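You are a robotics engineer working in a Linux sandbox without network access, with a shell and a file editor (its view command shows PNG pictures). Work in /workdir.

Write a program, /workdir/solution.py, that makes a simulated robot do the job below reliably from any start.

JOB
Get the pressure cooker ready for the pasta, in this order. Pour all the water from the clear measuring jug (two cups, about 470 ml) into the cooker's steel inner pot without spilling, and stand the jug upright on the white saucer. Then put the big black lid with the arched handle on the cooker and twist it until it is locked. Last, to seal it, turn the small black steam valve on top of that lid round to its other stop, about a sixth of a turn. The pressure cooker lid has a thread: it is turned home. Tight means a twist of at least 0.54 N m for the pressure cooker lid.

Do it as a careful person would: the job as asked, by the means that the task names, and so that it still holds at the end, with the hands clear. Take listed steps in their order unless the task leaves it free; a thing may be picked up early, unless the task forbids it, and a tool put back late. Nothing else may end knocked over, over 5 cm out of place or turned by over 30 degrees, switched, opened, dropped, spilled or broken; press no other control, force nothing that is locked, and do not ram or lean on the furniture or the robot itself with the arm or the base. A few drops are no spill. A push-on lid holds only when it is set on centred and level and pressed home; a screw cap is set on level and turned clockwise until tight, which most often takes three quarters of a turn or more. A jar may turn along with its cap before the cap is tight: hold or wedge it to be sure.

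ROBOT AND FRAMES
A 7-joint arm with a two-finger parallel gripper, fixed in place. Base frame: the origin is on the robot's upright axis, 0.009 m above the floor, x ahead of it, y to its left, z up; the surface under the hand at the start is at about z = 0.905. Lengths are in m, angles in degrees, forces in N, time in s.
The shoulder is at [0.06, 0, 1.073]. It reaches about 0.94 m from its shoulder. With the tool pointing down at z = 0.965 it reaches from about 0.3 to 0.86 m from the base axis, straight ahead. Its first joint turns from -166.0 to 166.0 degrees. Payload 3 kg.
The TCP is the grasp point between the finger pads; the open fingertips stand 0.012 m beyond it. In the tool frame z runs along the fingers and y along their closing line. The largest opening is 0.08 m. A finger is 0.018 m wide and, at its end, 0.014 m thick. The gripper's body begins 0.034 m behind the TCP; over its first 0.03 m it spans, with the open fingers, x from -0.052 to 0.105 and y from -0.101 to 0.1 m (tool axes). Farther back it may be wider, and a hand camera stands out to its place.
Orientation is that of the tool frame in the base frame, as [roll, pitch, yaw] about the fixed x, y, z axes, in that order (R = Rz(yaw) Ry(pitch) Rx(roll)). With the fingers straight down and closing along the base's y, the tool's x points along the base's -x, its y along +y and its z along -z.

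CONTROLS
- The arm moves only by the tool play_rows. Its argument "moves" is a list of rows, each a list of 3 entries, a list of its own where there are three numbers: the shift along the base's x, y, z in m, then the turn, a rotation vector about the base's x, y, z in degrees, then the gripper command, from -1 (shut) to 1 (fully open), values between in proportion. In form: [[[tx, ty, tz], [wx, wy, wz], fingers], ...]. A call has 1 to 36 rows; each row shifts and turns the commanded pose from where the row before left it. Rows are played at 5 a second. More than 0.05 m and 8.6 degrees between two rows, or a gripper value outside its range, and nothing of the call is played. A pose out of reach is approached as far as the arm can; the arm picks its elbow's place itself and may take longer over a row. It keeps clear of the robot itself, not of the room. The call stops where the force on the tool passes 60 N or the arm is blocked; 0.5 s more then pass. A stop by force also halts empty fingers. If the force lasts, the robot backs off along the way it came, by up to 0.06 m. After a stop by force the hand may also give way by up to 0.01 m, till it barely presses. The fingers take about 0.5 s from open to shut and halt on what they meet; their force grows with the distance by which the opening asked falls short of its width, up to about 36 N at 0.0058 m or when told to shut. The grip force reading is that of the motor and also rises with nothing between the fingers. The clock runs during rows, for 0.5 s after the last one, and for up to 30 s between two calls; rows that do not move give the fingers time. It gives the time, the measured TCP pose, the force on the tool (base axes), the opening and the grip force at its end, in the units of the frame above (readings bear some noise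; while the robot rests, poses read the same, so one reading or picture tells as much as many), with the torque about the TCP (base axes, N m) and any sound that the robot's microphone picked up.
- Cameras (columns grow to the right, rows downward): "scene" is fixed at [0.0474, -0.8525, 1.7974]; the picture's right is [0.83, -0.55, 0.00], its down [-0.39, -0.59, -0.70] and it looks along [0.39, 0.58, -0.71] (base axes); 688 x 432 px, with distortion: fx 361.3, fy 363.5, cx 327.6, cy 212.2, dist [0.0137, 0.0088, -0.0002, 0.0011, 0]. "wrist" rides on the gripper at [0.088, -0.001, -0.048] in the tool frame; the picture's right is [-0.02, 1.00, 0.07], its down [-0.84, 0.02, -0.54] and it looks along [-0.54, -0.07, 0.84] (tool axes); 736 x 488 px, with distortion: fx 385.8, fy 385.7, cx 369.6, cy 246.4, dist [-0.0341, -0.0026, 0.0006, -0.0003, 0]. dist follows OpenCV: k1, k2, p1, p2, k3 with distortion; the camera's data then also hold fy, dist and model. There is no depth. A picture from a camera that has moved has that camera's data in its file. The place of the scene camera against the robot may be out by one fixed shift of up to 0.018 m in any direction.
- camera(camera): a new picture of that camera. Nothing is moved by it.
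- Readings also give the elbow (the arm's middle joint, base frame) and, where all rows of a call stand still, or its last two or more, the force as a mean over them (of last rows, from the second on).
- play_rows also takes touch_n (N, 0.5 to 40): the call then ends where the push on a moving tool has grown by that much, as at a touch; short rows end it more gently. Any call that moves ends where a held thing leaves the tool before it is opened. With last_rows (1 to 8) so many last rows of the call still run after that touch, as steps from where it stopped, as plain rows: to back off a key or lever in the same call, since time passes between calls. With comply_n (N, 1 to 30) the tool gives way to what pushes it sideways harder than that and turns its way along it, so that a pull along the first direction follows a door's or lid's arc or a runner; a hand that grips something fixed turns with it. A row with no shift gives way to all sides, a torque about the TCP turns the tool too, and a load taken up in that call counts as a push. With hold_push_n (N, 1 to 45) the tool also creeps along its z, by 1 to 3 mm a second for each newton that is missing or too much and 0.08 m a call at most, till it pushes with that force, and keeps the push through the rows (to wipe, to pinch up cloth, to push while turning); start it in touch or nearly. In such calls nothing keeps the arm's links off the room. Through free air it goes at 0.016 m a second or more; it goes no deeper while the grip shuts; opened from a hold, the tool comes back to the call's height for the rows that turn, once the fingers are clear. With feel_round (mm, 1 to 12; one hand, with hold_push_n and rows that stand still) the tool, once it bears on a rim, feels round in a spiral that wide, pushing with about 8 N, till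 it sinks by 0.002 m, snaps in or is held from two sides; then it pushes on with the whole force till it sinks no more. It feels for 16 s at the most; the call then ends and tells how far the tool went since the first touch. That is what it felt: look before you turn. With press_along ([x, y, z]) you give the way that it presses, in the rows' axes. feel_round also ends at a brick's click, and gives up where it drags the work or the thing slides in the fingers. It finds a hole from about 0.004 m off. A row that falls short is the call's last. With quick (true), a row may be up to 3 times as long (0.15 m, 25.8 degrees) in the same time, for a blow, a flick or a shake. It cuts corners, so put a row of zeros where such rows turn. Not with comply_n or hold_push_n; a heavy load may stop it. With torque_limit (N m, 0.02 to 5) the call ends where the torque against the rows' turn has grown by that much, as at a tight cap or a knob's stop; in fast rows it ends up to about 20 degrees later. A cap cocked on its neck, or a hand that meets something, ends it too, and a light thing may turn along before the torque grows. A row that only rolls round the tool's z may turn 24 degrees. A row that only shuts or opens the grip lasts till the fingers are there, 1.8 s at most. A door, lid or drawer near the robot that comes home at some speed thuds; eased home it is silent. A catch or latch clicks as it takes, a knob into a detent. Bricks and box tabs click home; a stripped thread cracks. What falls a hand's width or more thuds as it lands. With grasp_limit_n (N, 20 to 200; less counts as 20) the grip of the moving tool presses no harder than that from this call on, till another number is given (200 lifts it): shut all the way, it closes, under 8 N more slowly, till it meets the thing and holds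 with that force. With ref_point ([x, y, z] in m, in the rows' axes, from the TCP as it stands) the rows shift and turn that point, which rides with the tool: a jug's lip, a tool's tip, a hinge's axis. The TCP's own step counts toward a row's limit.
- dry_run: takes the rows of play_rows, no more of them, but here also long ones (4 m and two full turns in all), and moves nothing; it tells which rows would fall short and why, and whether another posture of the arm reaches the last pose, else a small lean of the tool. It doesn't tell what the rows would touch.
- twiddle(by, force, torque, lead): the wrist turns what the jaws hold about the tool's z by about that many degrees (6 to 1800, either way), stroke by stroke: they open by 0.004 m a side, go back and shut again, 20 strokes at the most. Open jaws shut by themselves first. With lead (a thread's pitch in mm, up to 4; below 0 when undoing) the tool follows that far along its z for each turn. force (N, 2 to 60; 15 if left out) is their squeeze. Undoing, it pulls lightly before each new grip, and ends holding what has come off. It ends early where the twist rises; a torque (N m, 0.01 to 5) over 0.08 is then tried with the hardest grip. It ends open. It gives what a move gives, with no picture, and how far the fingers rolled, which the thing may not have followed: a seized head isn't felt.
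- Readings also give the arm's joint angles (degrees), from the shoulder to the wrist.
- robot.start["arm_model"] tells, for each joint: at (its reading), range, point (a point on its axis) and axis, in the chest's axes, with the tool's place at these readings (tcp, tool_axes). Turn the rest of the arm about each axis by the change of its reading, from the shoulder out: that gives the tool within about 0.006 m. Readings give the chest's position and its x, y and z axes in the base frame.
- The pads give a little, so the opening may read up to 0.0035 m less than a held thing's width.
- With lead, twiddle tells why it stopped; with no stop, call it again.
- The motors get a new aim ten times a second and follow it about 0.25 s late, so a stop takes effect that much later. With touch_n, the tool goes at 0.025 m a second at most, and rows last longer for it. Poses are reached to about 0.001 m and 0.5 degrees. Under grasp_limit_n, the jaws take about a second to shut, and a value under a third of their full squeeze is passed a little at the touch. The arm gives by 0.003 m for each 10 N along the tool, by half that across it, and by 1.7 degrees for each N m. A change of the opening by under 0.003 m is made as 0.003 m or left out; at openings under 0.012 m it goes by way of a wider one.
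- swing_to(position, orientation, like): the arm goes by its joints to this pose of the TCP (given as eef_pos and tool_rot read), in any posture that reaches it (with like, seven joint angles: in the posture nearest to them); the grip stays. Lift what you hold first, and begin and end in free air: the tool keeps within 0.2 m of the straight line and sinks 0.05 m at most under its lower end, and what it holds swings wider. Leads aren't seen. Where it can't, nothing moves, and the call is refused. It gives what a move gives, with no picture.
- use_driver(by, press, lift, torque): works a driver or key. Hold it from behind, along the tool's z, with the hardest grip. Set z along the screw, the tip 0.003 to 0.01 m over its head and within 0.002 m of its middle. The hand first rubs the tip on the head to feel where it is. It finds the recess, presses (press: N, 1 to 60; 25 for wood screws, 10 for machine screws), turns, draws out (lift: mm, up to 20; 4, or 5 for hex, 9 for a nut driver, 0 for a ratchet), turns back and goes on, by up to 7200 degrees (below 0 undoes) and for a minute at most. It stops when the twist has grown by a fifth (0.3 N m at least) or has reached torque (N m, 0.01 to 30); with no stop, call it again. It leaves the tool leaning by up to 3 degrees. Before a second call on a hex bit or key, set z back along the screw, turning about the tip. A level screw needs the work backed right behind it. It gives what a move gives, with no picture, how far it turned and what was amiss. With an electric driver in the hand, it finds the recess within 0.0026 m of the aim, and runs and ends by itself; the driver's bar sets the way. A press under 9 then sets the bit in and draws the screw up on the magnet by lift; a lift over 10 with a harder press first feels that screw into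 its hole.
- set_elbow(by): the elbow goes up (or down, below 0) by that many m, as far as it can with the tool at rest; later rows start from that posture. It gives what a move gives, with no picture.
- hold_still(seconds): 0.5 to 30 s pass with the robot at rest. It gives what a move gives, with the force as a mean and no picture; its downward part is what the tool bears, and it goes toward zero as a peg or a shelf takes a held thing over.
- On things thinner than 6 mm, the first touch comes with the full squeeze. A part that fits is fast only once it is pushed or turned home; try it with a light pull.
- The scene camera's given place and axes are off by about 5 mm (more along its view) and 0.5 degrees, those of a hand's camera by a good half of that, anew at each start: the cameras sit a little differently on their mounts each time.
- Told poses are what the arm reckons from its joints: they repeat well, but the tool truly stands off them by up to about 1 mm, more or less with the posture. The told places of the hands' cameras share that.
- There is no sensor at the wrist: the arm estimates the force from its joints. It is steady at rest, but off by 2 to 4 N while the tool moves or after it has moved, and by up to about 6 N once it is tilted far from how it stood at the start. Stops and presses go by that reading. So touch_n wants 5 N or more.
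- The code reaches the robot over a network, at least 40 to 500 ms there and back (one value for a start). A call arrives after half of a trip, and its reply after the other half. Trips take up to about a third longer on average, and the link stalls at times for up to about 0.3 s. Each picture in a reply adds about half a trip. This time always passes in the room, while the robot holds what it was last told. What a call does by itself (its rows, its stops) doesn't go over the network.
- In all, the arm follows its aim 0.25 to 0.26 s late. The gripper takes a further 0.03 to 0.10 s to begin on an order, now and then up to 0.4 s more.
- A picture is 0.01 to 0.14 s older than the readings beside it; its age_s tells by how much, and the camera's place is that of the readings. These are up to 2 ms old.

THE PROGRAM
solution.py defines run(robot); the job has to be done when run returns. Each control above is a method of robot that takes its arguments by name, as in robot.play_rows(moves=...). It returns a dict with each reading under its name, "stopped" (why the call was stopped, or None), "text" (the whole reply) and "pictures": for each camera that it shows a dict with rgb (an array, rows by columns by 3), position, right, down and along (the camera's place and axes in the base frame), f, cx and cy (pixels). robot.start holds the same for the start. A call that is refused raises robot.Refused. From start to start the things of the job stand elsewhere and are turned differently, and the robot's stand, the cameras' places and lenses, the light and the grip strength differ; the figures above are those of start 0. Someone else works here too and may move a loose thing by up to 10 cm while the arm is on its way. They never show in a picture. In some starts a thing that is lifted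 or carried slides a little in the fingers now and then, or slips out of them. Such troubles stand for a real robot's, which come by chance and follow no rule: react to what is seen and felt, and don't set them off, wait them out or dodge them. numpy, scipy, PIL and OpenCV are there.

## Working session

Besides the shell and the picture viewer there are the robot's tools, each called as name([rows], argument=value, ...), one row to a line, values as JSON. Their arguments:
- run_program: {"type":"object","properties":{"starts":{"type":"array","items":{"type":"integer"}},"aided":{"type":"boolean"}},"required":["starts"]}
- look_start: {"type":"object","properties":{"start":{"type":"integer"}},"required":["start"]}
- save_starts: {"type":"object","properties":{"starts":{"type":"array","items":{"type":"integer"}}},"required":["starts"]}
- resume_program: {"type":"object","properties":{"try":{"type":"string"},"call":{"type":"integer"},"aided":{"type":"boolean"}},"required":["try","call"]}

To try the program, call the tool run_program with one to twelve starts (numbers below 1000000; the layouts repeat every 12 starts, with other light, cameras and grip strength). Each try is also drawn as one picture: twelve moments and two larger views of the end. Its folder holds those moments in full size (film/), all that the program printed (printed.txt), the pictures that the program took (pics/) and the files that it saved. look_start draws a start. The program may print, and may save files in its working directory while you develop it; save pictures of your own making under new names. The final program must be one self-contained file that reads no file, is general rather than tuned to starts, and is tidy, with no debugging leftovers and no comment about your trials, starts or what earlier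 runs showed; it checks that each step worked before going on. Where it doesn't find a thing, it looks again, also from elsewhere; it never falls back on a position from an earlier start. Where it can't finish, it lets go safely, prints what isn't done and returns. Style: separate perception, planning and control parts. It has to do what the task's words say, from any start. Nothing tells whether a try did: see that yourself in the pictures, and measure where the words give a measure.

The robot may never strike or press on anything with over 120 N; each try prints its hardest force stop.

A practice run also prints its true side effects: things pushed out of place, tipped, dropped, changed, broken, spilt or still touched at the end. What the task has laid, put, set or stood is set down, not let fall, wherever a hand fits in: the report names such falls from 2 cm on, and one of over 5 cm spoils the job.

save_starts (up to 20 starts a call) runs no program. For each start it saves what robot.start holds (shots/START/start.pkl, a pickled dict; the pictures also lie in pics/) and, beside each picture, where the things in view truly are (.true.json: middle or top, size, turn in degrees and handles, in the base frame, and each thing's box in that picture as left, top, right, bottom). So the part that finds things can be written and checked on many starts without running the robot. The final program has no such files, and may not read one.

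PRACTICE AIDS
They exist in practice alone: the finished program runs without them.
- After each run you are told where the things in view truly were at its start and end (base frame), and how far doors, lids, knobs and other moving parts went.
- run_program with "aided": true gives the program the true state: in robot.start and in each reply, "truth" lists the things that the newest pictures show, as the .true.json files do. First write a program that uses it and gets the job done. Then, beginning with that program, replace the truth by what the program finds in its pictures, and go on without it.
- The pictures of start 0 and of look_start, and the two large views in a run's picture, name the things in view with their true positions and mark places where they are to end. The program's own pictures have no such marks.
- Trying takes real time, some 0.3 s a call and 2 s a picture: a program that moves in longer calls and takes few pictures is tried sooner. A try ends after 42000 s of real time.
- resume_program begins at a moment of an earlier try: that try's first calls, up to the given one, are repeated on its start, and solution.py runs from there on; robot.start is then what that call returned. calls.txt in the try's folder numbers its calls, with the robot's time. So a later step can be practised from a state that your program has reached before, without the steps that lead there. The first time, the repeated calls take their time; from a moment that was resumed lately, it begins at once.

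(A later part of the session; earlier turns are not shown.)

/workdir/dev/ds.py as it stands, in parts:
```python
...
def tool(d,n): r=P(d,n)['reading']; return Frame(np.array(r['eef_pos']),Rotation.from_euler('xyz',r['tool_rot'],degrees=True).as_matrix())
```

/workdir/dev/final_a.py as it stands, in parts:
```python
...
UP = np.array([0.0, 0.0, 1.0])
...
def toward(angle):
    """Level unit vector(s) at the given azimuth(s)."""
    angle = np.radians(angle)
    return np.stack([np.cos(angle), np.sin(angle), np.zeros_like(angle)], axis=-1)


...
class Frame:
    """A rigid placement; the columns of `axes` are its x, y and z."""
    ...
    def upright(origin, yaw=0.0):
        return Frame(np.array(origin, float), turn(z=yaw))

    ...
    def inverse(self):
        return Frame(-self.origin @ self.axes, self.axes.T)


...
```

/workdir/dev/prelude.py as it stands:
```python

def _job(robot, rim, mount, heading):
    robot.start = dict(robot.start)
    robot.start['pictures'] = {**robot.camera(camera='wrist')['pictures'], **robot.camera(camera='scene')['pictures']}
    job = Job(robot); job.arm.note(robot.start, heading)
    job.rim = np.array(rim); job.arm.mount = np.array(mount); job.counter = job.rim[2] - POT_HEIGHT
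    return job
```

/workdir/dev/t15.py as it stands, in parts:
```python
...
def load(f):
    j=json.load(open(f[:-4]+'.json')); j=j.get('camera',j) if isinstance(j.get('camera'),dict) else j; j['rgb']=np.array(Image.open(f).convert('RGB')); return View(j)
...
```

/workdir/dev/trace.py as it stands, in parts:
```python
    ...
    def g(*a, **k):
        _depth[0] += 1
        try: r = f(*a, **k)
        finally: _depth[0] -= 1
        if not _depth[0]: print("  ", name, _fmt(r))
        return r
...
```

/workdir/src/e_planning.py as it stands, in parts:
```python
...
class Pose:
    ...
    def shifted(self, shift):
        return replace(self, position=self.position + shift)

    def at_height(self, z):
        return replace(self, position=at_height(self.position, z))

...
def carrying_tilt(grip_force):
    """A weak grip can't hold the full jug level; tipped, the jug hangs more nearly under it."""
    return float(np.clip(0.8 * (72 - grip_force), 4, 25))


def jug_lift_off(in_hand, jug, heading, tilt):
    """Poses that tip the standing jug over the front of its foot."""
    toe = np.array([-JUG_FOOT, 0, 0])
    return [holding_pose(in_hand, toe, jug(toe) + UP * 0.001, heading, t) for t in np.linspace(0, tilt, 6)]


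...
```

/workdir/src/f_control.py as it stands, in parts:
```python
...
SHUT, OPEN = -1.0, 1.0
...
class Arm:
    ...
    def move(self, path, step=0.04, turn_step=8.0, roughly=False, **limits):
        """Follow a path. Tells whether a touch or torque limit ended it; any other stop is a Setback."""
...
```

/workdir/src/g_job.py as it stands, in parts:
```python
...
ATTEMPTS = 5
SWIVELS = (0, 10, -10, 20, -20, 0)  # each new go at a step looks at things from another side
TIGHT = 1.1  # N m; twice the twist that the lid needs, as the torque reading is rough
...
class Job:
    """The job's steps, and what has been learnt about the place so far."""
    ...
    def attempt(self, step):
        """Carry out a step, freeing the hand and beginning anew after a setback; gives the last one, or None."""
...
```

resume_program(try="035_start53", call=26, aided=true)

```text
start 53: the program ran to its end; ended at 41 s after 3 calls; force stops 0; side effects: measuring jug is still touched; picture: runs/037_start53/film.png
truly, at the start (base frame, m): measuring jug middle [0.31, -0.22, 0.981], turned -170.0 degrees; inner pot middle [0.515, 0.109, 1.064], turned -44.0 degrees; saucer middle [0.387, -0.414, 0.919], turned -89.0 degrees; pressure cooker middle [0.512, 0.106, 1.024], turned -44.0 degrees; steam valve middle [0.889, -0.114, 0.979], turned to 0.0 degrees (shut 0.0, open 60.0); minus key middle [0.404, 0.051, 1.074], slid to -0.0 (shut 0.0, open 0.002); plus key middle [0.462, -0.004, 1.074], slid to -0.0 (shut 0.0, open 0.002); pressure key middle [0.408, 0.045, 1.039], slid to -0.0 (shut 0.0, open 0.002); saute key middle [0.429, 0.019, 1.039], slid to -0.0 (shut 0.0, open 0.002); warm key middle [0.456, -0.001, 1.039], slid to -0.0 (shut 0.0, open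 0.002); stop key middle [0.415, 0.033, 1.013], slid to -0.0 (shut 0.0, open 0.002); start key middle [0.444, 0.006, 1.013], slid to -0.0 (shut 0.0, open 0.002)
truly, at the end (base frame, m): measuring jug middle [0.31, -0.221, 0.982], turned -170.0 degrees; inner pot middle [0.515, 0.109, 1.064], turned -44.0 degrees; saucer middle [0.387, -0.414, 0.919], turned -89.0 degrees; pressure cooker middle [0.512, 0.106, 1.024], turned -44.0 degrees; steam valve middle [0.889, -0.114, 0.979], turned to 0.0 degrees (shut 0.0, open 60.0); start key middle [0.444, 0.006, 1.013], slid to -0.0 (shut 0.0, open 0.002); saute key middle [0.429, 0.019, 1.039], slid to -0.0 (shut 0.0, open 0.002); warm key middle [0.456, -0.001, 1.039], slid to -0.0 (shut 0.0, open 0.002); stop key middle [0.415, 0.033, 1.013], slid to -0.0 (shut 0.0, open 0.002); plus key middle [0.462, -0.004, 1.074], slid to -0.0 (shut 0.0, open 0.002); pressure key middle [0.408, 0.045, 1.039], slid to -0.0 (shut 0.0, open 0.002); minus key middle [0.404, 0.051, 1.074], slid to -0.0 (shut 0.0, open 0.002); small black bowl middle [0.326, -0.561, 0.94], turned -128.0 degrees; open pasta box front flap middle [0.551, -0.437, 1.116], turned to 125.0 degrees (shut 0.0, open 185.0); open pasta box middle [0.587, -0.439, 1.001], turned -93.0 degrees; open pasta box back flap middle [0.619, -0.441, 1.116], turned to 115.0 degrees (shut 0.0, open 185.0)
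truly, parts that move: steam valve turns from 0 (shut) to 60 (open) degrees: 0 at the start, 0 to 0 on the way, 0 at the end; minus key slides from 0 (shut) to 2 (open) mm: -0 at the start, -0 to -0 on the way, -0 at the end; plus key slides from 0 (shut) to 2 (open) mm: -0 at the start, -0 to -0 on the way, -0 at the end; pressure key slides from 0 (shut) to 2 (open) mm: -0 at the start, -0 to -0 on the way, -0 at the end; saute key slides from 0 (shut) to 2 (open) mm: -0 at the start, -0 to -0 on the way, -0 at the end; warm key slides from 0 (shut) to 2 (open) mm: -0 at the start, -0 to -0 on the way, -0 at the end; stop key slides from 0 (shut) to 2 (open) mm: -0 at the start, -0 to -0 on the way, -0 at the end; start key slides from 0 (shut) to 2 (open) mm: -0 at the start, -0 to -0 on the way, -0 at the end
```

```bash
cd /workdir; dev/last 2 200
```

```text
== /workdir/runs/036_start53
time: 43.7
eef_pos: [0.2584, -0.2298, 1.0745]
tool_rot: [180.0, 6.3, 9.8]
force: [-2.0, -1.0, -1.8]
moment: [0.02, -0.32, 0.07]
grip_width: 0.0
grip_force: 44.8
joint angles: [-97.8, -60.6, 43.3, 154.4, 30.9, 80.4, 91.0]
elbow: [0.15, 0.236, 1.28]
joints allow a turn about the tool's z of: [50.0, -360.0]
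chest position: [-0.0001, 0.0002, 1.073]
chest axes: [[1.0, 0.0, 0.0001], [0.0, 1.0, 0.0], [-0.0001, 0.0, 1.0]]
stopped in row 17: the held thing left the tool; the commanded pose is now the measured one
1 44.8 [ 0.2586 -0.2297  1.0743] F [-1.8, -1.1, -2.1] M [0.02, -0.3, 0.03] 0.0 44.8 [-98 -61  43 154  31  80  91] 
time: 44.8
eef_pos: [0.2586, -0.2297, 1.0743]
tool_rot: [-179.9, 6.3, 9.8]
force: [-1.8, -1.1, -2.1]
mean force: [-1.77, -1.0, -2.11]
moment: [0.02, -0.3, 0.03]
grip_width: 0.0
grip_force: 44.8
joint angles: [-97.8, -60.6, 43.4, 154.4, 30.9, 80.4, 91.0]
elbow: [0.15, 0.236, 1.28]
chest position: [-0.0, 0.0002, 1.073]
chest axes: [[1.0, 0.0, 0.0], [0.0, 1.0, 0.0], [0.0, 0.0, 1.0]]
2 camera wrist
      TRUE jug [0.301, -0.219, 0.981] -179.0 0 [0.909, 1.054] [0.162, 0.12, 0.145]
      TRUE pot [0.515, 0.109, 1.064] -44.0 0 [0.987, 1.141] [0.212, 0.212, 0.154]
3 camera scene
      TRUE jug [0.301, -0.219, 0.981] -179.0 0 [0.909, 1.054] [0.162, 0.12, 0.145]
      TRUE pot [0.515, 0.109, 1.064] -44.0 0 [0.987, 1.141] [0.212, 0.212, 0.154]
== /workdir/runs/037_start53
time: 39.7
eef_pos: [0.2366, -0.2338, 1.0226]
tool_rot: [180.0, -4.1, 10.0]
force: [-2.9, -0.3, -0.1]
mean force: [-2.19, -2.0, -0.39]
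moment: [0.01, 0.09, 0.27]
grip_width: 0.0109
grip_force: 58.9
joint angles: [-95.7, -58.8, 40.2, 164.4, 40.0, 71.5, 83.4]
elbow: [0.1369, 0.2312, 1.2899]
joints allow a turn about the tool's z of: [60.0, -360.0]
chest position: [-0.0, 0.0002, 1.073]
chest axes: [[1.0, 0.0, 0.0], [0.0, 1.0, 0.0], [0.0, 0.0, 1.0]]
1 40.8 [ 0.2368 -0.2338  1.0226] F [-2.6, -2.2, -2.6] M [0.09, -0.12, 0.04] 0.0109 59.2 [-96 -59  40 164  40  72  84] 
time: 40.8
eef_pos: [0.2368, -0.2338, 1.0226]
tool_rot: [180.0, -4.0, 10.0]
force: [-2.6, -2.2, -2.6]
mean force: [-1.95, -2.17, -1.64]
moment: [0.09, -0.12, 0.04]
grip_width: 0.0109
grip_force: 59.2
joint angles: [-95.7, -58.8, 40.2, 164.4, 40.0, 71.5, 83.5]
elbow: [0.1369, 0.2312, 1.2899]
chest position: [-0.0, 0.0002, 1.073]
chest axes: [[1.0, 0.0, 0.0], [0.0, 1.0, 0.0], [0.0, 0.0, 1.0]]
2 camera wrist
      TRUE jug [0.31, -0.221, 0.982] -170.0 0 [0.909, 1.054] [0.162, 0.12, 0.145]
      TRUE pot [0.515, 0.109, 1.064] -44.0 0 [0.987, 1.141] [0.212, 0.212, 0.154]
3 camera scene
      TRUE jug [0.31, -0.221, 0.982] -170.0 0 [0.909, 1.054] [0.162, 0.12, 0.145]
      TRUE pot [0.515, 0.109, 1.064] -44.0 0 [0.987, 1.141] [0.212, 0.212, 0.154]
```

View /workdir/dev/s.png

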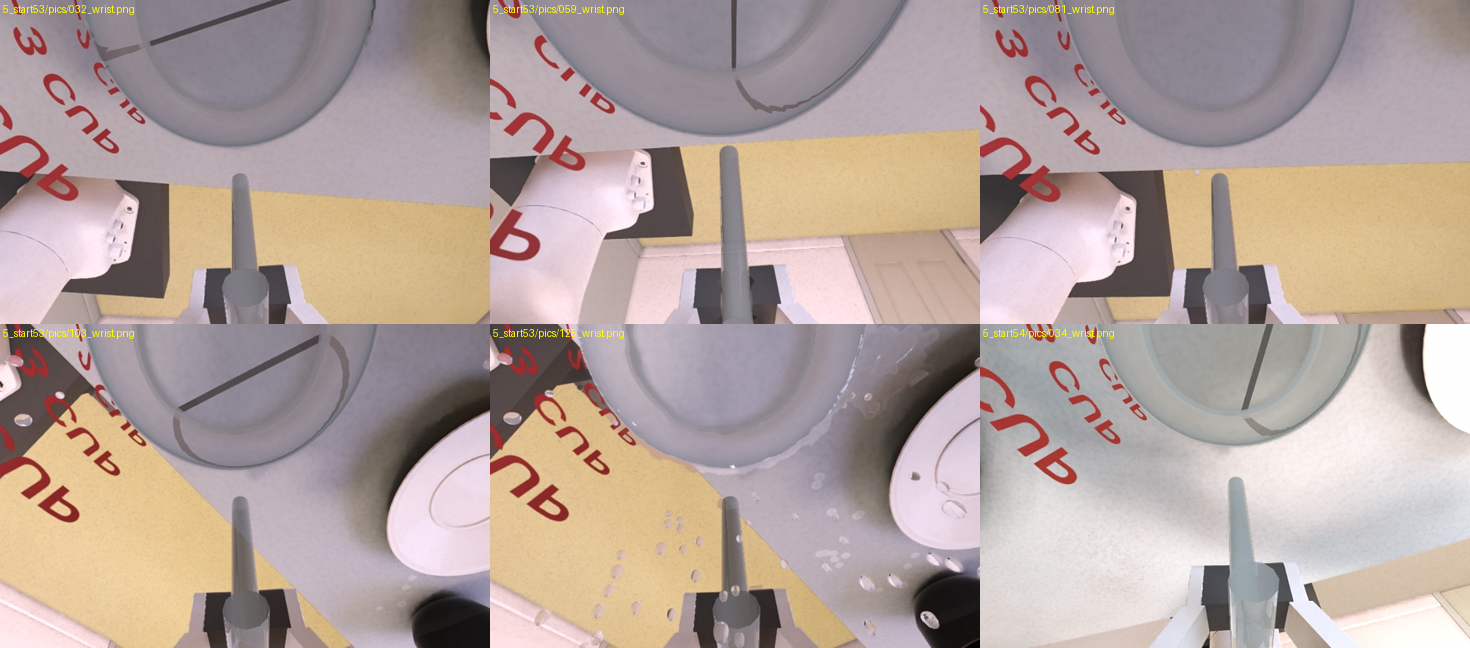

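```bash
cd /workdir && cat dev/prelude.py > dev/x12.py; cat >> dev/x12.py <<'EOF'

def _test(robot):
    job = _job(robot, [0.515, 0.109, 1.140], [0] * 6, 10)
    arm = job.arm; arm.fingers = SHUT
    yaw = -170.0
    jug = Frame.upright(at_height(arm.pose.position - toward(yaw) * 0.0945, 0.909), yaw)
    in_hand = arm.tool.inverse() @ jug
    path = jug_lift_off(in_hand, jug, 10, carrying_tilt(59))
    for pose in [path[2], path[-1]] + [path[-1].shifted(UP * z) for z in (0.005, 0.01, 0.015, 0.02, 0.025, 0.03, 0.04, 0.06)]:
        arm.move([pose], 0.004, 3)
        print('   expect', (arm.tool @ in_hand)([0.021, 0, 0.0725]), 'tilt', np.degrees(np.arccos((arm.tool @ in_hand).axes[2, 2])).round(1))
        robot.camera(camera='wrist')
EOF
dev/build dev/x12.py
```

```text
1287 solution.py
```

resume_program(try="035_start53", call=26, aided=true)

```text
start 53: the program ran to its end; ended at 51 s after 13 calls; force stops 0; side effects: the hand isn't clear of measuring jug; picture: runs/038_start53/film.png
truly, at the start (base frame, m): measuring jug middle [0.31, -0.22, 0.981], turned -170.0 degrees; inner pot middle [0.515, 0.109, 1.064], turned -44.0 degrees; saucer middle [0.387, -0.414, 0.919], turned -89.0 degrees; pressure cooker middle [0.512, 0.106, 1.024], turned -44.0 degrees; steam valve middle [0.889, -0.114, 0.979], turned to 0.0 degrees (shut 0.0, open 60.0); minus key middle [0.404, 0.051, 1.074], slid to -0.0 (shut 0.0, open 0.002); plus key middle [0.462, -0.004, 1.074], slid to -0.0 (shut 0.0, open 0.002); pressure key middle [0.408, 0.045, 1.039], slid to -0.0 (shut 0.0, open 0.002); saute key middle [0.429, 0.019, 1.039], slid to -0.0 (shut 0.0, open 0.002); warm key middle [0.456, -0.001, 1.039], slid to -0.0 (shut 0.0, open 0.002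); stop key middle [0.415, 0.033, 1.013], slid to -0.0 (shut 0.0, open 0.002); start key middle [0.444, 0.006, 1.013], slid to -0.0 (shut 0.0, open 0.002)
truly, at the end (base frame, m): measuring jug middle [0.304, -0.22, 0.981], turned -171.0 degrees; inner pot middle [0.515, 0.109, 1.064], turned -44.0 degrees; saucer middle [0.387, -0.414, 0.919], turned -89.0 degrees; pressure cooker middle [0.512, 0.106, 1.024], turned -44.0 degrees; steam valve middle [0.889, -0.114, 0.979], turned to 0.0 degrees (shut 0.0, open 60.0); saute key middle [0.429, 0.019, 1.039], slid to -0.0 (shut 0.0, open 0.002); warm key middle [0.456, -0.001, 1.039], slid to -0.0 (shut 0.0, open 0.002); plus key middle [0.462, -0.004, 1.074], slid to -0.0 (shut 0.0, open 0.002); start key middle [0.444, 0.006, 1.013], slid to -0.0 (shut 0.0, open 0.002); stop key middle [0.415, 0.033, 1.013], slid to -0.0 (shut 0.0, open 0.002); open pasta box front flap middle [0.551, -0.437, 1.116], turned to 125.0 degrees (shut 0.0, open 185.0); small black bowl middle [0.326, -0.561, 0.94], turned -128.0 degrees; open pasta box middle [0.587, -0.439, 1.001], turned -93.0 degrees; open pasta box back flap middle [0.619, -0.441, 1.116], turned to 115.0 degrees (shut 0.0, open 185.0); red measuring cup middle [0.654, -0.195, 0.939], turned -151.0 degrees
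truly, parts that move: steam valve turns from 0 (shut) to 60 (open) degrees: 0 at the start, 0 to 0 on the way, 0 at the end; minus key slides from 0 (shut) to 2 (open) mm: -0 at the start, -0 to -0 on the way, -0 at the end; plus key slides from 0 (shut) to 2 (open) mm: -0 at the start, -0 to -0 on the way, -0 at the end; pressure key slides from 0 (shut) to 2 (open) mm: -0 at the start, -0 to -0 on the way, -0 at the end; saute key slides from 0 (shut) to 2 (open) mm: -0 at the start, -0 to -0 on the way, -0 at the end; warm key slides from 0 (shut) to 2 (open) mm: -0 at the start, -0 to -0 on the way, -0 at the end; stop key slides from 0 (shut) to 2 (open) mm: -0 at the start, -0 to -0 on the way, -0 at the end; start key slides from 0 (shut) to 2 (open) mm: -0 at the start, -0 to -0 on the way, -0 at the end
```

```bash
cd /workdir; dev/last 1 200 | grep -v 'TRUE pot\|TRUE lid'
```

```text
== /workdir/runs/038_start53
1 camera wrist
      TRUE jug [0.31, -0.22, 0.982] -170.0 0 [0.909, 1.054] [0.162, 0.12, 0.145]
2 camera scene
      TRUE jug [0.31, -0.22, 0.982] -170.0 0 [0.909, 1.054] [0.162, 0.12, 0.145]
3 41.9 [ 0.2451 -0.2321  1.0334] F [-2.2, -0.6, -3.1] M [-0.11, -0.13, -0.03] 0.0109 59.3 [-96 -60  42 162  37  74  87] 
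   expect [ 0.3141 -0.2201  0.9867] tilt 4.5
4 camera wrist
      TRUE jug [0.315, -0.22, 0.987] -170.0 4 [0.908, 1.065] [0.162, 0.12, 0.145]
5 44.4 [ 0.2586 -0.2297  1.0468] F [-1.9, -0.3, -4.7] M [-0.17, 0.06, 0.01] 0.0109 59.0 [-98 -60  46 157  34  77  91] 
   expect [ 0.3224 -0.2186  0.993 ] tilt 10.5
6 camera wrist
      TRUE jug [0.323, -0.218, 0.993] -170.0 10 [0.906, 1.079] [0.162, 0.12, 0.145]
7 46.0 [ 0.2599 -0.2297  1.0547] F [-2.0, -2.2, -7.1] M [0.13, 0.18, 0.12] 0.0109 58.7 [-97 -60  46 157  33  78  91] 
   expect [ 0.3235 -0.2185  1.0007] tilt 10.7
8 camera wrist
      TRUE jug [0.324, -0.218, 1.0] -169.0 11 [0.914, 1.087] [0.162, 0.12, 0.145]
9 47.6 [ 0.2586 -0.2297  1.0578] F [-2.1, -0.8, -7.3] M [-0.06, 0.34, 0.13] 0.0109 58.7 [-97 -60  45 156  33  78  90] 
   expect [ 0.323  -0.2177  1.0049] tilt 9.7
10 camera wrist
      TRUE jug [0.324, -0.217, 1.005] -169.0 10 [0.919, 1.09] [0.162, 0.12, 0.145]
11 49.2 [ 0.2592 -0.2305  1.0625] F [-1.7, -0.6, -7.8] M [-0.02, 0.32, 0.05] 0.0109 58.8 [-98 -60  44 156  32  78  91] 
   expect [ 0.3233 -0.2195  1.009 ] tilt 10.2
12 camera wrist
      TRUE jug [0.324, -0.219, 1.009] -170.0 10 [0.923, 1.095] [0.162, 0.12, 0.145]
13 51.0 [ 0.2598 -0.2296  1.0687] F [-2.2, 0.1, -0.3] M [-0.07, -0.21, -0.05] 0.0 45.1 [-98 -60  44 155  31  79  91] {'stopped in row 4': 'the held thing left the tool; the commanded pose is now the '
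Traceback (most recent call last):
  File "solution.py", line 1266, in run
    try: (globals().get('_test') or _run)(_Robot(robot))
         ~~~~~~~~~~~~~~~~~~~~~~~~~~~~~~~~^^^^^^^^^^^^^^^
  File "solution.py", line 1285, in _test
    arm.move([pose], 0.004, 3)
    ~~~~~~~~^^^^^^^^^^^^^^^^^^
  File "solution.py", line 762, in move
    raise Setback(stop.rstrip("."))
<run_path>.Setback: stopped in row 4: the held thing left the tool; the commanded pose is now the measured one
```

```bash
cd /workdir && python3 - <<'EOF'
import glob,json,subprocess,numpy as np
from PIL import Image, ImageDraw
tiles=[]
for n in range(49,61):
    fs=sorted(glob.glob(f'runs/035_start{n}/pics/*_wrist.png'))
    pick=None
    for f in fs:
        j=json.load(open(f[:-4]+'.json')); el=np.degrees(np.arcsin(-j['along'][2]))
        if abs(el-70)<1.2 and j['position'][2]<1.31: pick=f
    for f in (pick,fs[-1]):
        im=Image.open(f).convert('RGB')
        im=im.crop((208,60,528,380)) if f is pick else im.crop((180,0,600,420))
        im=im.resize((220,220)); ImageDraw.Draw(im).text((3,3),str(n),fill='yellow'); tiles.append(im)
S=Image.new('RGB',(220*6,220*4))
for i,t in enumerate(tiles): S.paste(t,(220*(i%6),220*(i//6)))
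S.save('dev/s.png')
EOF
```

```text
(no output)
```

View /workdir/dev/s.png

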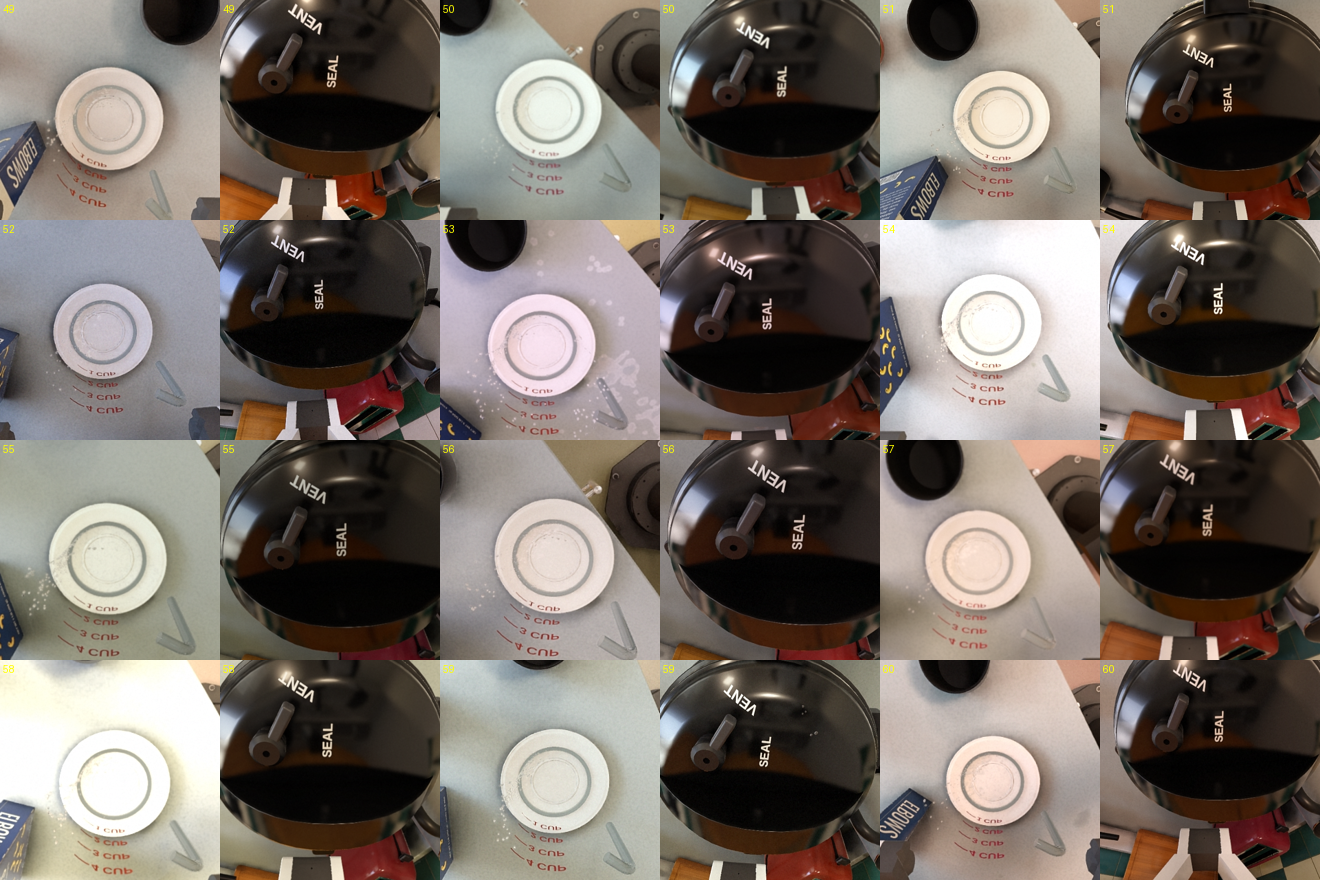

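```bash
cd /workdir && sed -i 's/^SWIVELS = (0, 10, -10, 20, -20, 0)  #/SWIVELS = (0, 10, -10, 20, -20, 5, -5, 0)  #/' src/g_job.py && cat > dev/x13.py <<'EOF'

_jg = jug_grasps
def jug_grasps(jug):
    return [g for g in _jg(jug) if g.lean == -12]

def _test(robot):
    job = Job(robot)
    for step in (job.measure_cooker, job.locate_saucer, job.pour, job.stand_jug_on_saucer):
        print('Done' if not job.attempt(step) else 'Gave up')
EOF
dev/build dev/x13.py
```

```text
1277 solution.py
```

run_program(starts=[41,44], aided=true)

```text
start 41: the program ran to its end; ended at 124 s after 56 calls; force stops 0; side effects: none; picture: runs/039_start41/film.png
truly, at the start (base frame, m): measuring jug middle [0.31, -0.22, 0.981], turned -170.0 degrees; inner pot middle [0.515, 0.109, 1.064], turned -44.0 degrees; saucer middle [0.387, -0.414, 0.919], turned -89.0 degrees; pressure cooker middle [0.512, 0.106, 1.024], turned -44.0 degrees; steam valve middle [0.889, -0.114, 0.979], turned to 0.0 degrees (shut 0.0, open 60.0); minus key middle [0.404, 0.051, 1.074], slid to -0.0 (shut 0.0, open 0.002); plus key middle [0.462, -0.004, 1.074], slid to -0.0 (shut 0.0, open 0.002); pressure key middle [0.408, 0.045, 1.039], slid to -0.0 (shut 0.0, open 0.002); saute key middle [0.429, 0.019, 1.039], slid to -0.0 (shut 0.0, open 0.002); warm key middle [0.456, -0.001, 1.039], slid to -0.0 (shut 0.0, open 0.002); stop key middle [0.415, 0.033, 1.013], slid to -0.0 (shut 0.0, open 0.002)
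truly, at the end (base frame, m): measuring jug middle [0.381, -0.395, 0.993], turned 108.0 degrees; inner pot middle [0.515, 0.109, 1.064], turned -44.0 degrees; saucer middle [0.387, -0.415, 0.919], turned -89.0 degrees; pressure cooker middle [0.512, 0.106, 1.024], turned -44.0 degrees; steam valve middle [0.889, -0.114, 0.979], turned to 0.0 degrees (shut 0.0, open 60.0); open pasta box front flap middle [0.551, -0.437, 1.116], turned to 125.0 degrees (shut 0.0, open 185.0); open pasta box back flap middle [0.619, -0.441, 1.116], turned to 115.0 degrees (shut 0.0, open 185.0); small black bowl middle [0.326, -0.561, 0.94], turned -128.0 degrees; open pasta box middle [0.587, -0.439, 1.001], turned -93.0 degrees; lid middle [0.602, -0.641, 1.063], turned -103.0 degrees; jar of tomato sauce middle [0.602, -0.641, 0.988], turned -103.0 degrees
truly, parts that move: steam valve turns from 0 (shut) to 60 (open) degrees: 0 at the start, 0 to 0 on the way, 0 at the end; minus key slides from 0 (shut) to 2 (open) mm: -0 at the start, -0 to -0 on the way, -0 at the end; plus key slides from 0 (shut) to 2 (open) mm: -0 at the start, -0 to -0 on the way, -0 at the end; pressure key slides from 0 (shut) to 2 (open) mm: -0 at the start, -0 to -0 on the way, -0 at the end; saute key slides from 0 (shut) to 2 (open) mm: -0 at the start, -0 to -0 on the way, -0 at the end; warm key slides from 0 (shut) to 2 (open) mm: -0 at the start, -0 to -0 on the way, -0 at the end; stop key slides from 0 (shut) to 2 (open) mm: -0 at the start, -0 to -0 on the way, -0 at the end; start key slides from 0 (shut) to 2 (open) mm: -0 at the start, -0 to -0 on the way, -0 at the end

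start 44: the program ran to its end; ended at 132 s after 56 calls; force stops 0; side effects: none; picture: runs/039_start44/film.png
truly, at the start (base frame, m): measuring jug middle [0.251, -0.33, 0.994], turned -104.0 degrees; inner pot middle [0.554, -0.211, 1.077], turned -92.0 degrees; saucer middle [0.019, -0.397, 0.931], turned 43.0 degrees; pressure cooker middle [0.55, -0.211, 1.037], turned -92.0 degrees; steam valve middle [0.64, -0.638, 0.992], turned to 0.0 degrees (shut 0.0, open 60.0); open pasta box front flap middle [0.151, -0.599, 1.129], turned to 125.0 degrees (shut 0.0, open 185.0)
truly, at the end (base frame, m): measuring jug middle [0.029, -0.379, 1.006], turned 64.0 degrees; inner pot middle [0.554, -0.211, 1.077], turned -92.0 degrees; saucer middle [0.02, -0.397, 0.931], turned 41.0 degrees; pressure cooker middle [0.55, -0.211, 1.037], turned -92.0 degrees; steam valve middle [0.64, -0.638, 0.992], turned to 0.0 degrees (shut 0.0, open 60.0); open pasta box front flap middle [0.151, -0.599, 1.129], turned to 125.0 degrees (shut 0.0, open 185.0); small black bowl middle [-0.073, -0.559, 0.953], turned 176.0 degrees; open pasta box back flap middle [0.196, -0.651, 1.129], turned to 115.0 degrees (shut 0.0, open 185.0); open pasta box middle [0.175, -0.626, 1.014], turned -139.0 degrees; lid middle [0.026, -0.747, 1.076], turned -90.0 degrees; jar of tomato sauce middle [0.026, -0.747, 1.0], turned -90.0 degrees
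truly, parts that move: steam valve turns from 0 (shut) to 60 (open) degrees: 0 at the start, 0 to 0 on the way, 0 at the end; open pasta box front flap turns from 0 (shut) to 185 (open) degrees: 125 at the start, 125 to 125 on the way, 125 at the end; minus key slides from 0 (shut) to 2 (open) mm: -0 at the start, -0 to -0 on the way, -0 at the end; plus key slides from 0 (shut) to 2 (open) mm: -0 at the start, -0 to -0 on the way, -0 at the end; pressure key slides from 0 (shut) to 2 (open) mm: -0 at the start, -0 to -0 on the way, -0 at the end; saute key slides from 0 (shut) to 2 (open) mm: -0 at the start, -0 to -0 on the way, -0 at the end; warm key slides from 0 (shut) to 2 (open) mm: -0 at the start, -0 to -0 on the way, -0 at the end; stop key slides from 0 (shut) to 2 (open) mm: -0 at the start, -0 to -0 on the way, -0 at the end
```

```bash
cd /workdir; dev/summ 039; dev/last 2 150 | grep -E '==|track|TRUE jug' | uniq | tail -70
```

```text
039_start41 grip 58.9 pot.97 pot1 cal1 | sauc1 | jug.85 jug.82 ojug.80 fjug.89 fjug.76 pot.76 pot.74 pot.86 sup1.0 [ 0.7 0.1 0.1 -0. ] 0.95 | sauc.96 sauc1 sauc.99 jug.88 |
039_start44 grip 31.8 pot1 pot1 cal1 | sauc1 | jug.86 jug.64 ojug.73 fjug.62 fjug.71 pot.59 pot.78 pot1 sup1.0 [ 5.5 -0.2 0.6 -0.5] 0.95 | sauc.97 sauc1 sauc.99 jug.77 |
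== /workdir/runs/039_start41
      TRUE jug [0.31, -0.22, 0.981] -170.0 0 [0.909, 1.054] [0.162, 0.12, 0.145]
      TRUE jug [0.31, -0.22, 0.982] -170.0 0 [0.909, 1.054] [0.162, 0.12, 0.145]
      TRUE jug [0.323, -0.218, 1.258] -170.0 11 [1.171, 1.344] [0.162, 0.12, 0.145]
   track True [ 0.1 -0.1  0.1  0. ] 0.94
      TRUE jug [0.6, -0.086, 1.277] 114.0 11 [1.19, 1.364] [0.162, 0.12, 0.145]
   track True [ 0.3 -0.1  0.5  0.2] 0.74
      TRUE jug [0.6, -0.086, 1.277] 114.0 11 [1.189, 1.364] [0.162, 0.12, 0.145]
      TRUE jug [0.457, 0.241, 1.256] 114.0 11 [1.169, 1.343] [0.162, 0.12, 0.145]
      TRUE jug [0.457, 0.241, 1.255] 114.0 11 [1.168, 1.343] [0.162, 0.12, 0.145]
   track True [0.7 0.1 0.6 0. ] 0.88
      TRUE jug [0.482, 0.183, 1.267] -68.0 105 [1.17, 1.364] [0.162, 0.12, 0.145]
   track True [ 0.7  0.1  0.1 -0. ] 0.95
      TRUE jug [0.462, 0.227, 1.242] 113.0 0 [1.169, 1.315] [0.162, 0.12, 0.145]
   track True [ 0.7  0.2 -0.   0.1] 0.86
      TRUE jug [0.412, -0.489, 1.246] 109.0 0 [1.173, 1.319] [0.162, 0.12, 0.145]
   track True [ 0.8  0.1  0.3 -0.3] 0.84
      TRUE jug [0.38, -0.394, 1.027] 108.0 0 [0.953, 1.1] [0.162, 0.12, 0.145]
   track True [0.9 0.3 0.1 0.2] 0.95
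      TRUE jug [0.381, -0.395, 0.993] 108.0 0 [0.919, 1.066] [0.162, 0.12, 0.145]
== /workdir/runs/039_start44
      TRUE jug [0.251, -0.33, 0.994] -104.0 0 [0.921, 1.067] [0.162, 0.12, 0.145]
      TRUE jug [0.251, -0.33, 0.994] -103.0 0 [0.921, 1.067] [0.162, 0.12, 0.145]
      TRUE jug [0.261, -0.297, 1.28] -103.0 28 [1.178, 1.382] [0.162, 0.12, 0.145]
   track True [ 2.8 -0.  -0.3 -0.5] 0.88
      TRUE jug [0.444, -0.388, 1.301] 77.0 31 [1.198, 1.405] [0.162, 0.12, 0.145]
   track True [ 5.3  0.1 -0.3 -1.1] 0.85
      TRUE jug [0.444, -0.387, 1.303] 77.0 31 [1.199, 1.407] [0.162, 0.12, 0.145]
      TRUE jug [0.59, -0.058, 1.283] 78.0 31 [1.179, 1.387] [0.162, 0.12, 0.145]
   track True [ 5.7 -0.3 -0.  -0.1] 0.87
      TRUE jug [0.573, -0.134, 1.279] -104.0 105 [1.182, 1.377] [0.162, 0.12, 0.145]
   track True [ 5.5 -0.2  0.6 -0.5] 0.95
      TRUE jug [0.585, -0.084, 1.256] 77.0 0 [1.183, 1.329] [0.162, 0.12, 0.145]
   track True [ 5.7 -0.3  0.  -0.2] 0.85
      TRUE jug [-0.016, -0.468, 1.258] 64.0 1 [1.185, 1.332] [0.162, 0.12, 0.145]
   track True [ 5.8 -0.4  0.7 -0.2] 0.91
      TRUE jug [0.029, -0.378, 1.039] 64.0 0 [0.966, 1.112] [0.162, 0.12, 0.145]
   track True [ 6.  -0.2 -0.1  0.1] 0.92
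      TRUE jug [0.029, -0.379, 1.006] 64.0 0 [0.933, 1.079] [0.162, 0.12, 0.145]
```

```bash
cd /workdir && dev/build final; awk 'length>120' solution.py; diff solution.py dev/final_v3.py; cp solution.py dev/final_v4.py; python3 -m pyflakes solution.py 2>&1 | head
```

```text
1224 solution.py
805c805
< SWIVELS = (0, 10, -10, 20, -20, 5, -5, 0)  # each new go at a step looks at things from another side
---
> SWIVELS = (0, 10, -10, 20, -20, 0)  # each new go at a step looks at things from another side
python3.13: No module named pyflakes
```

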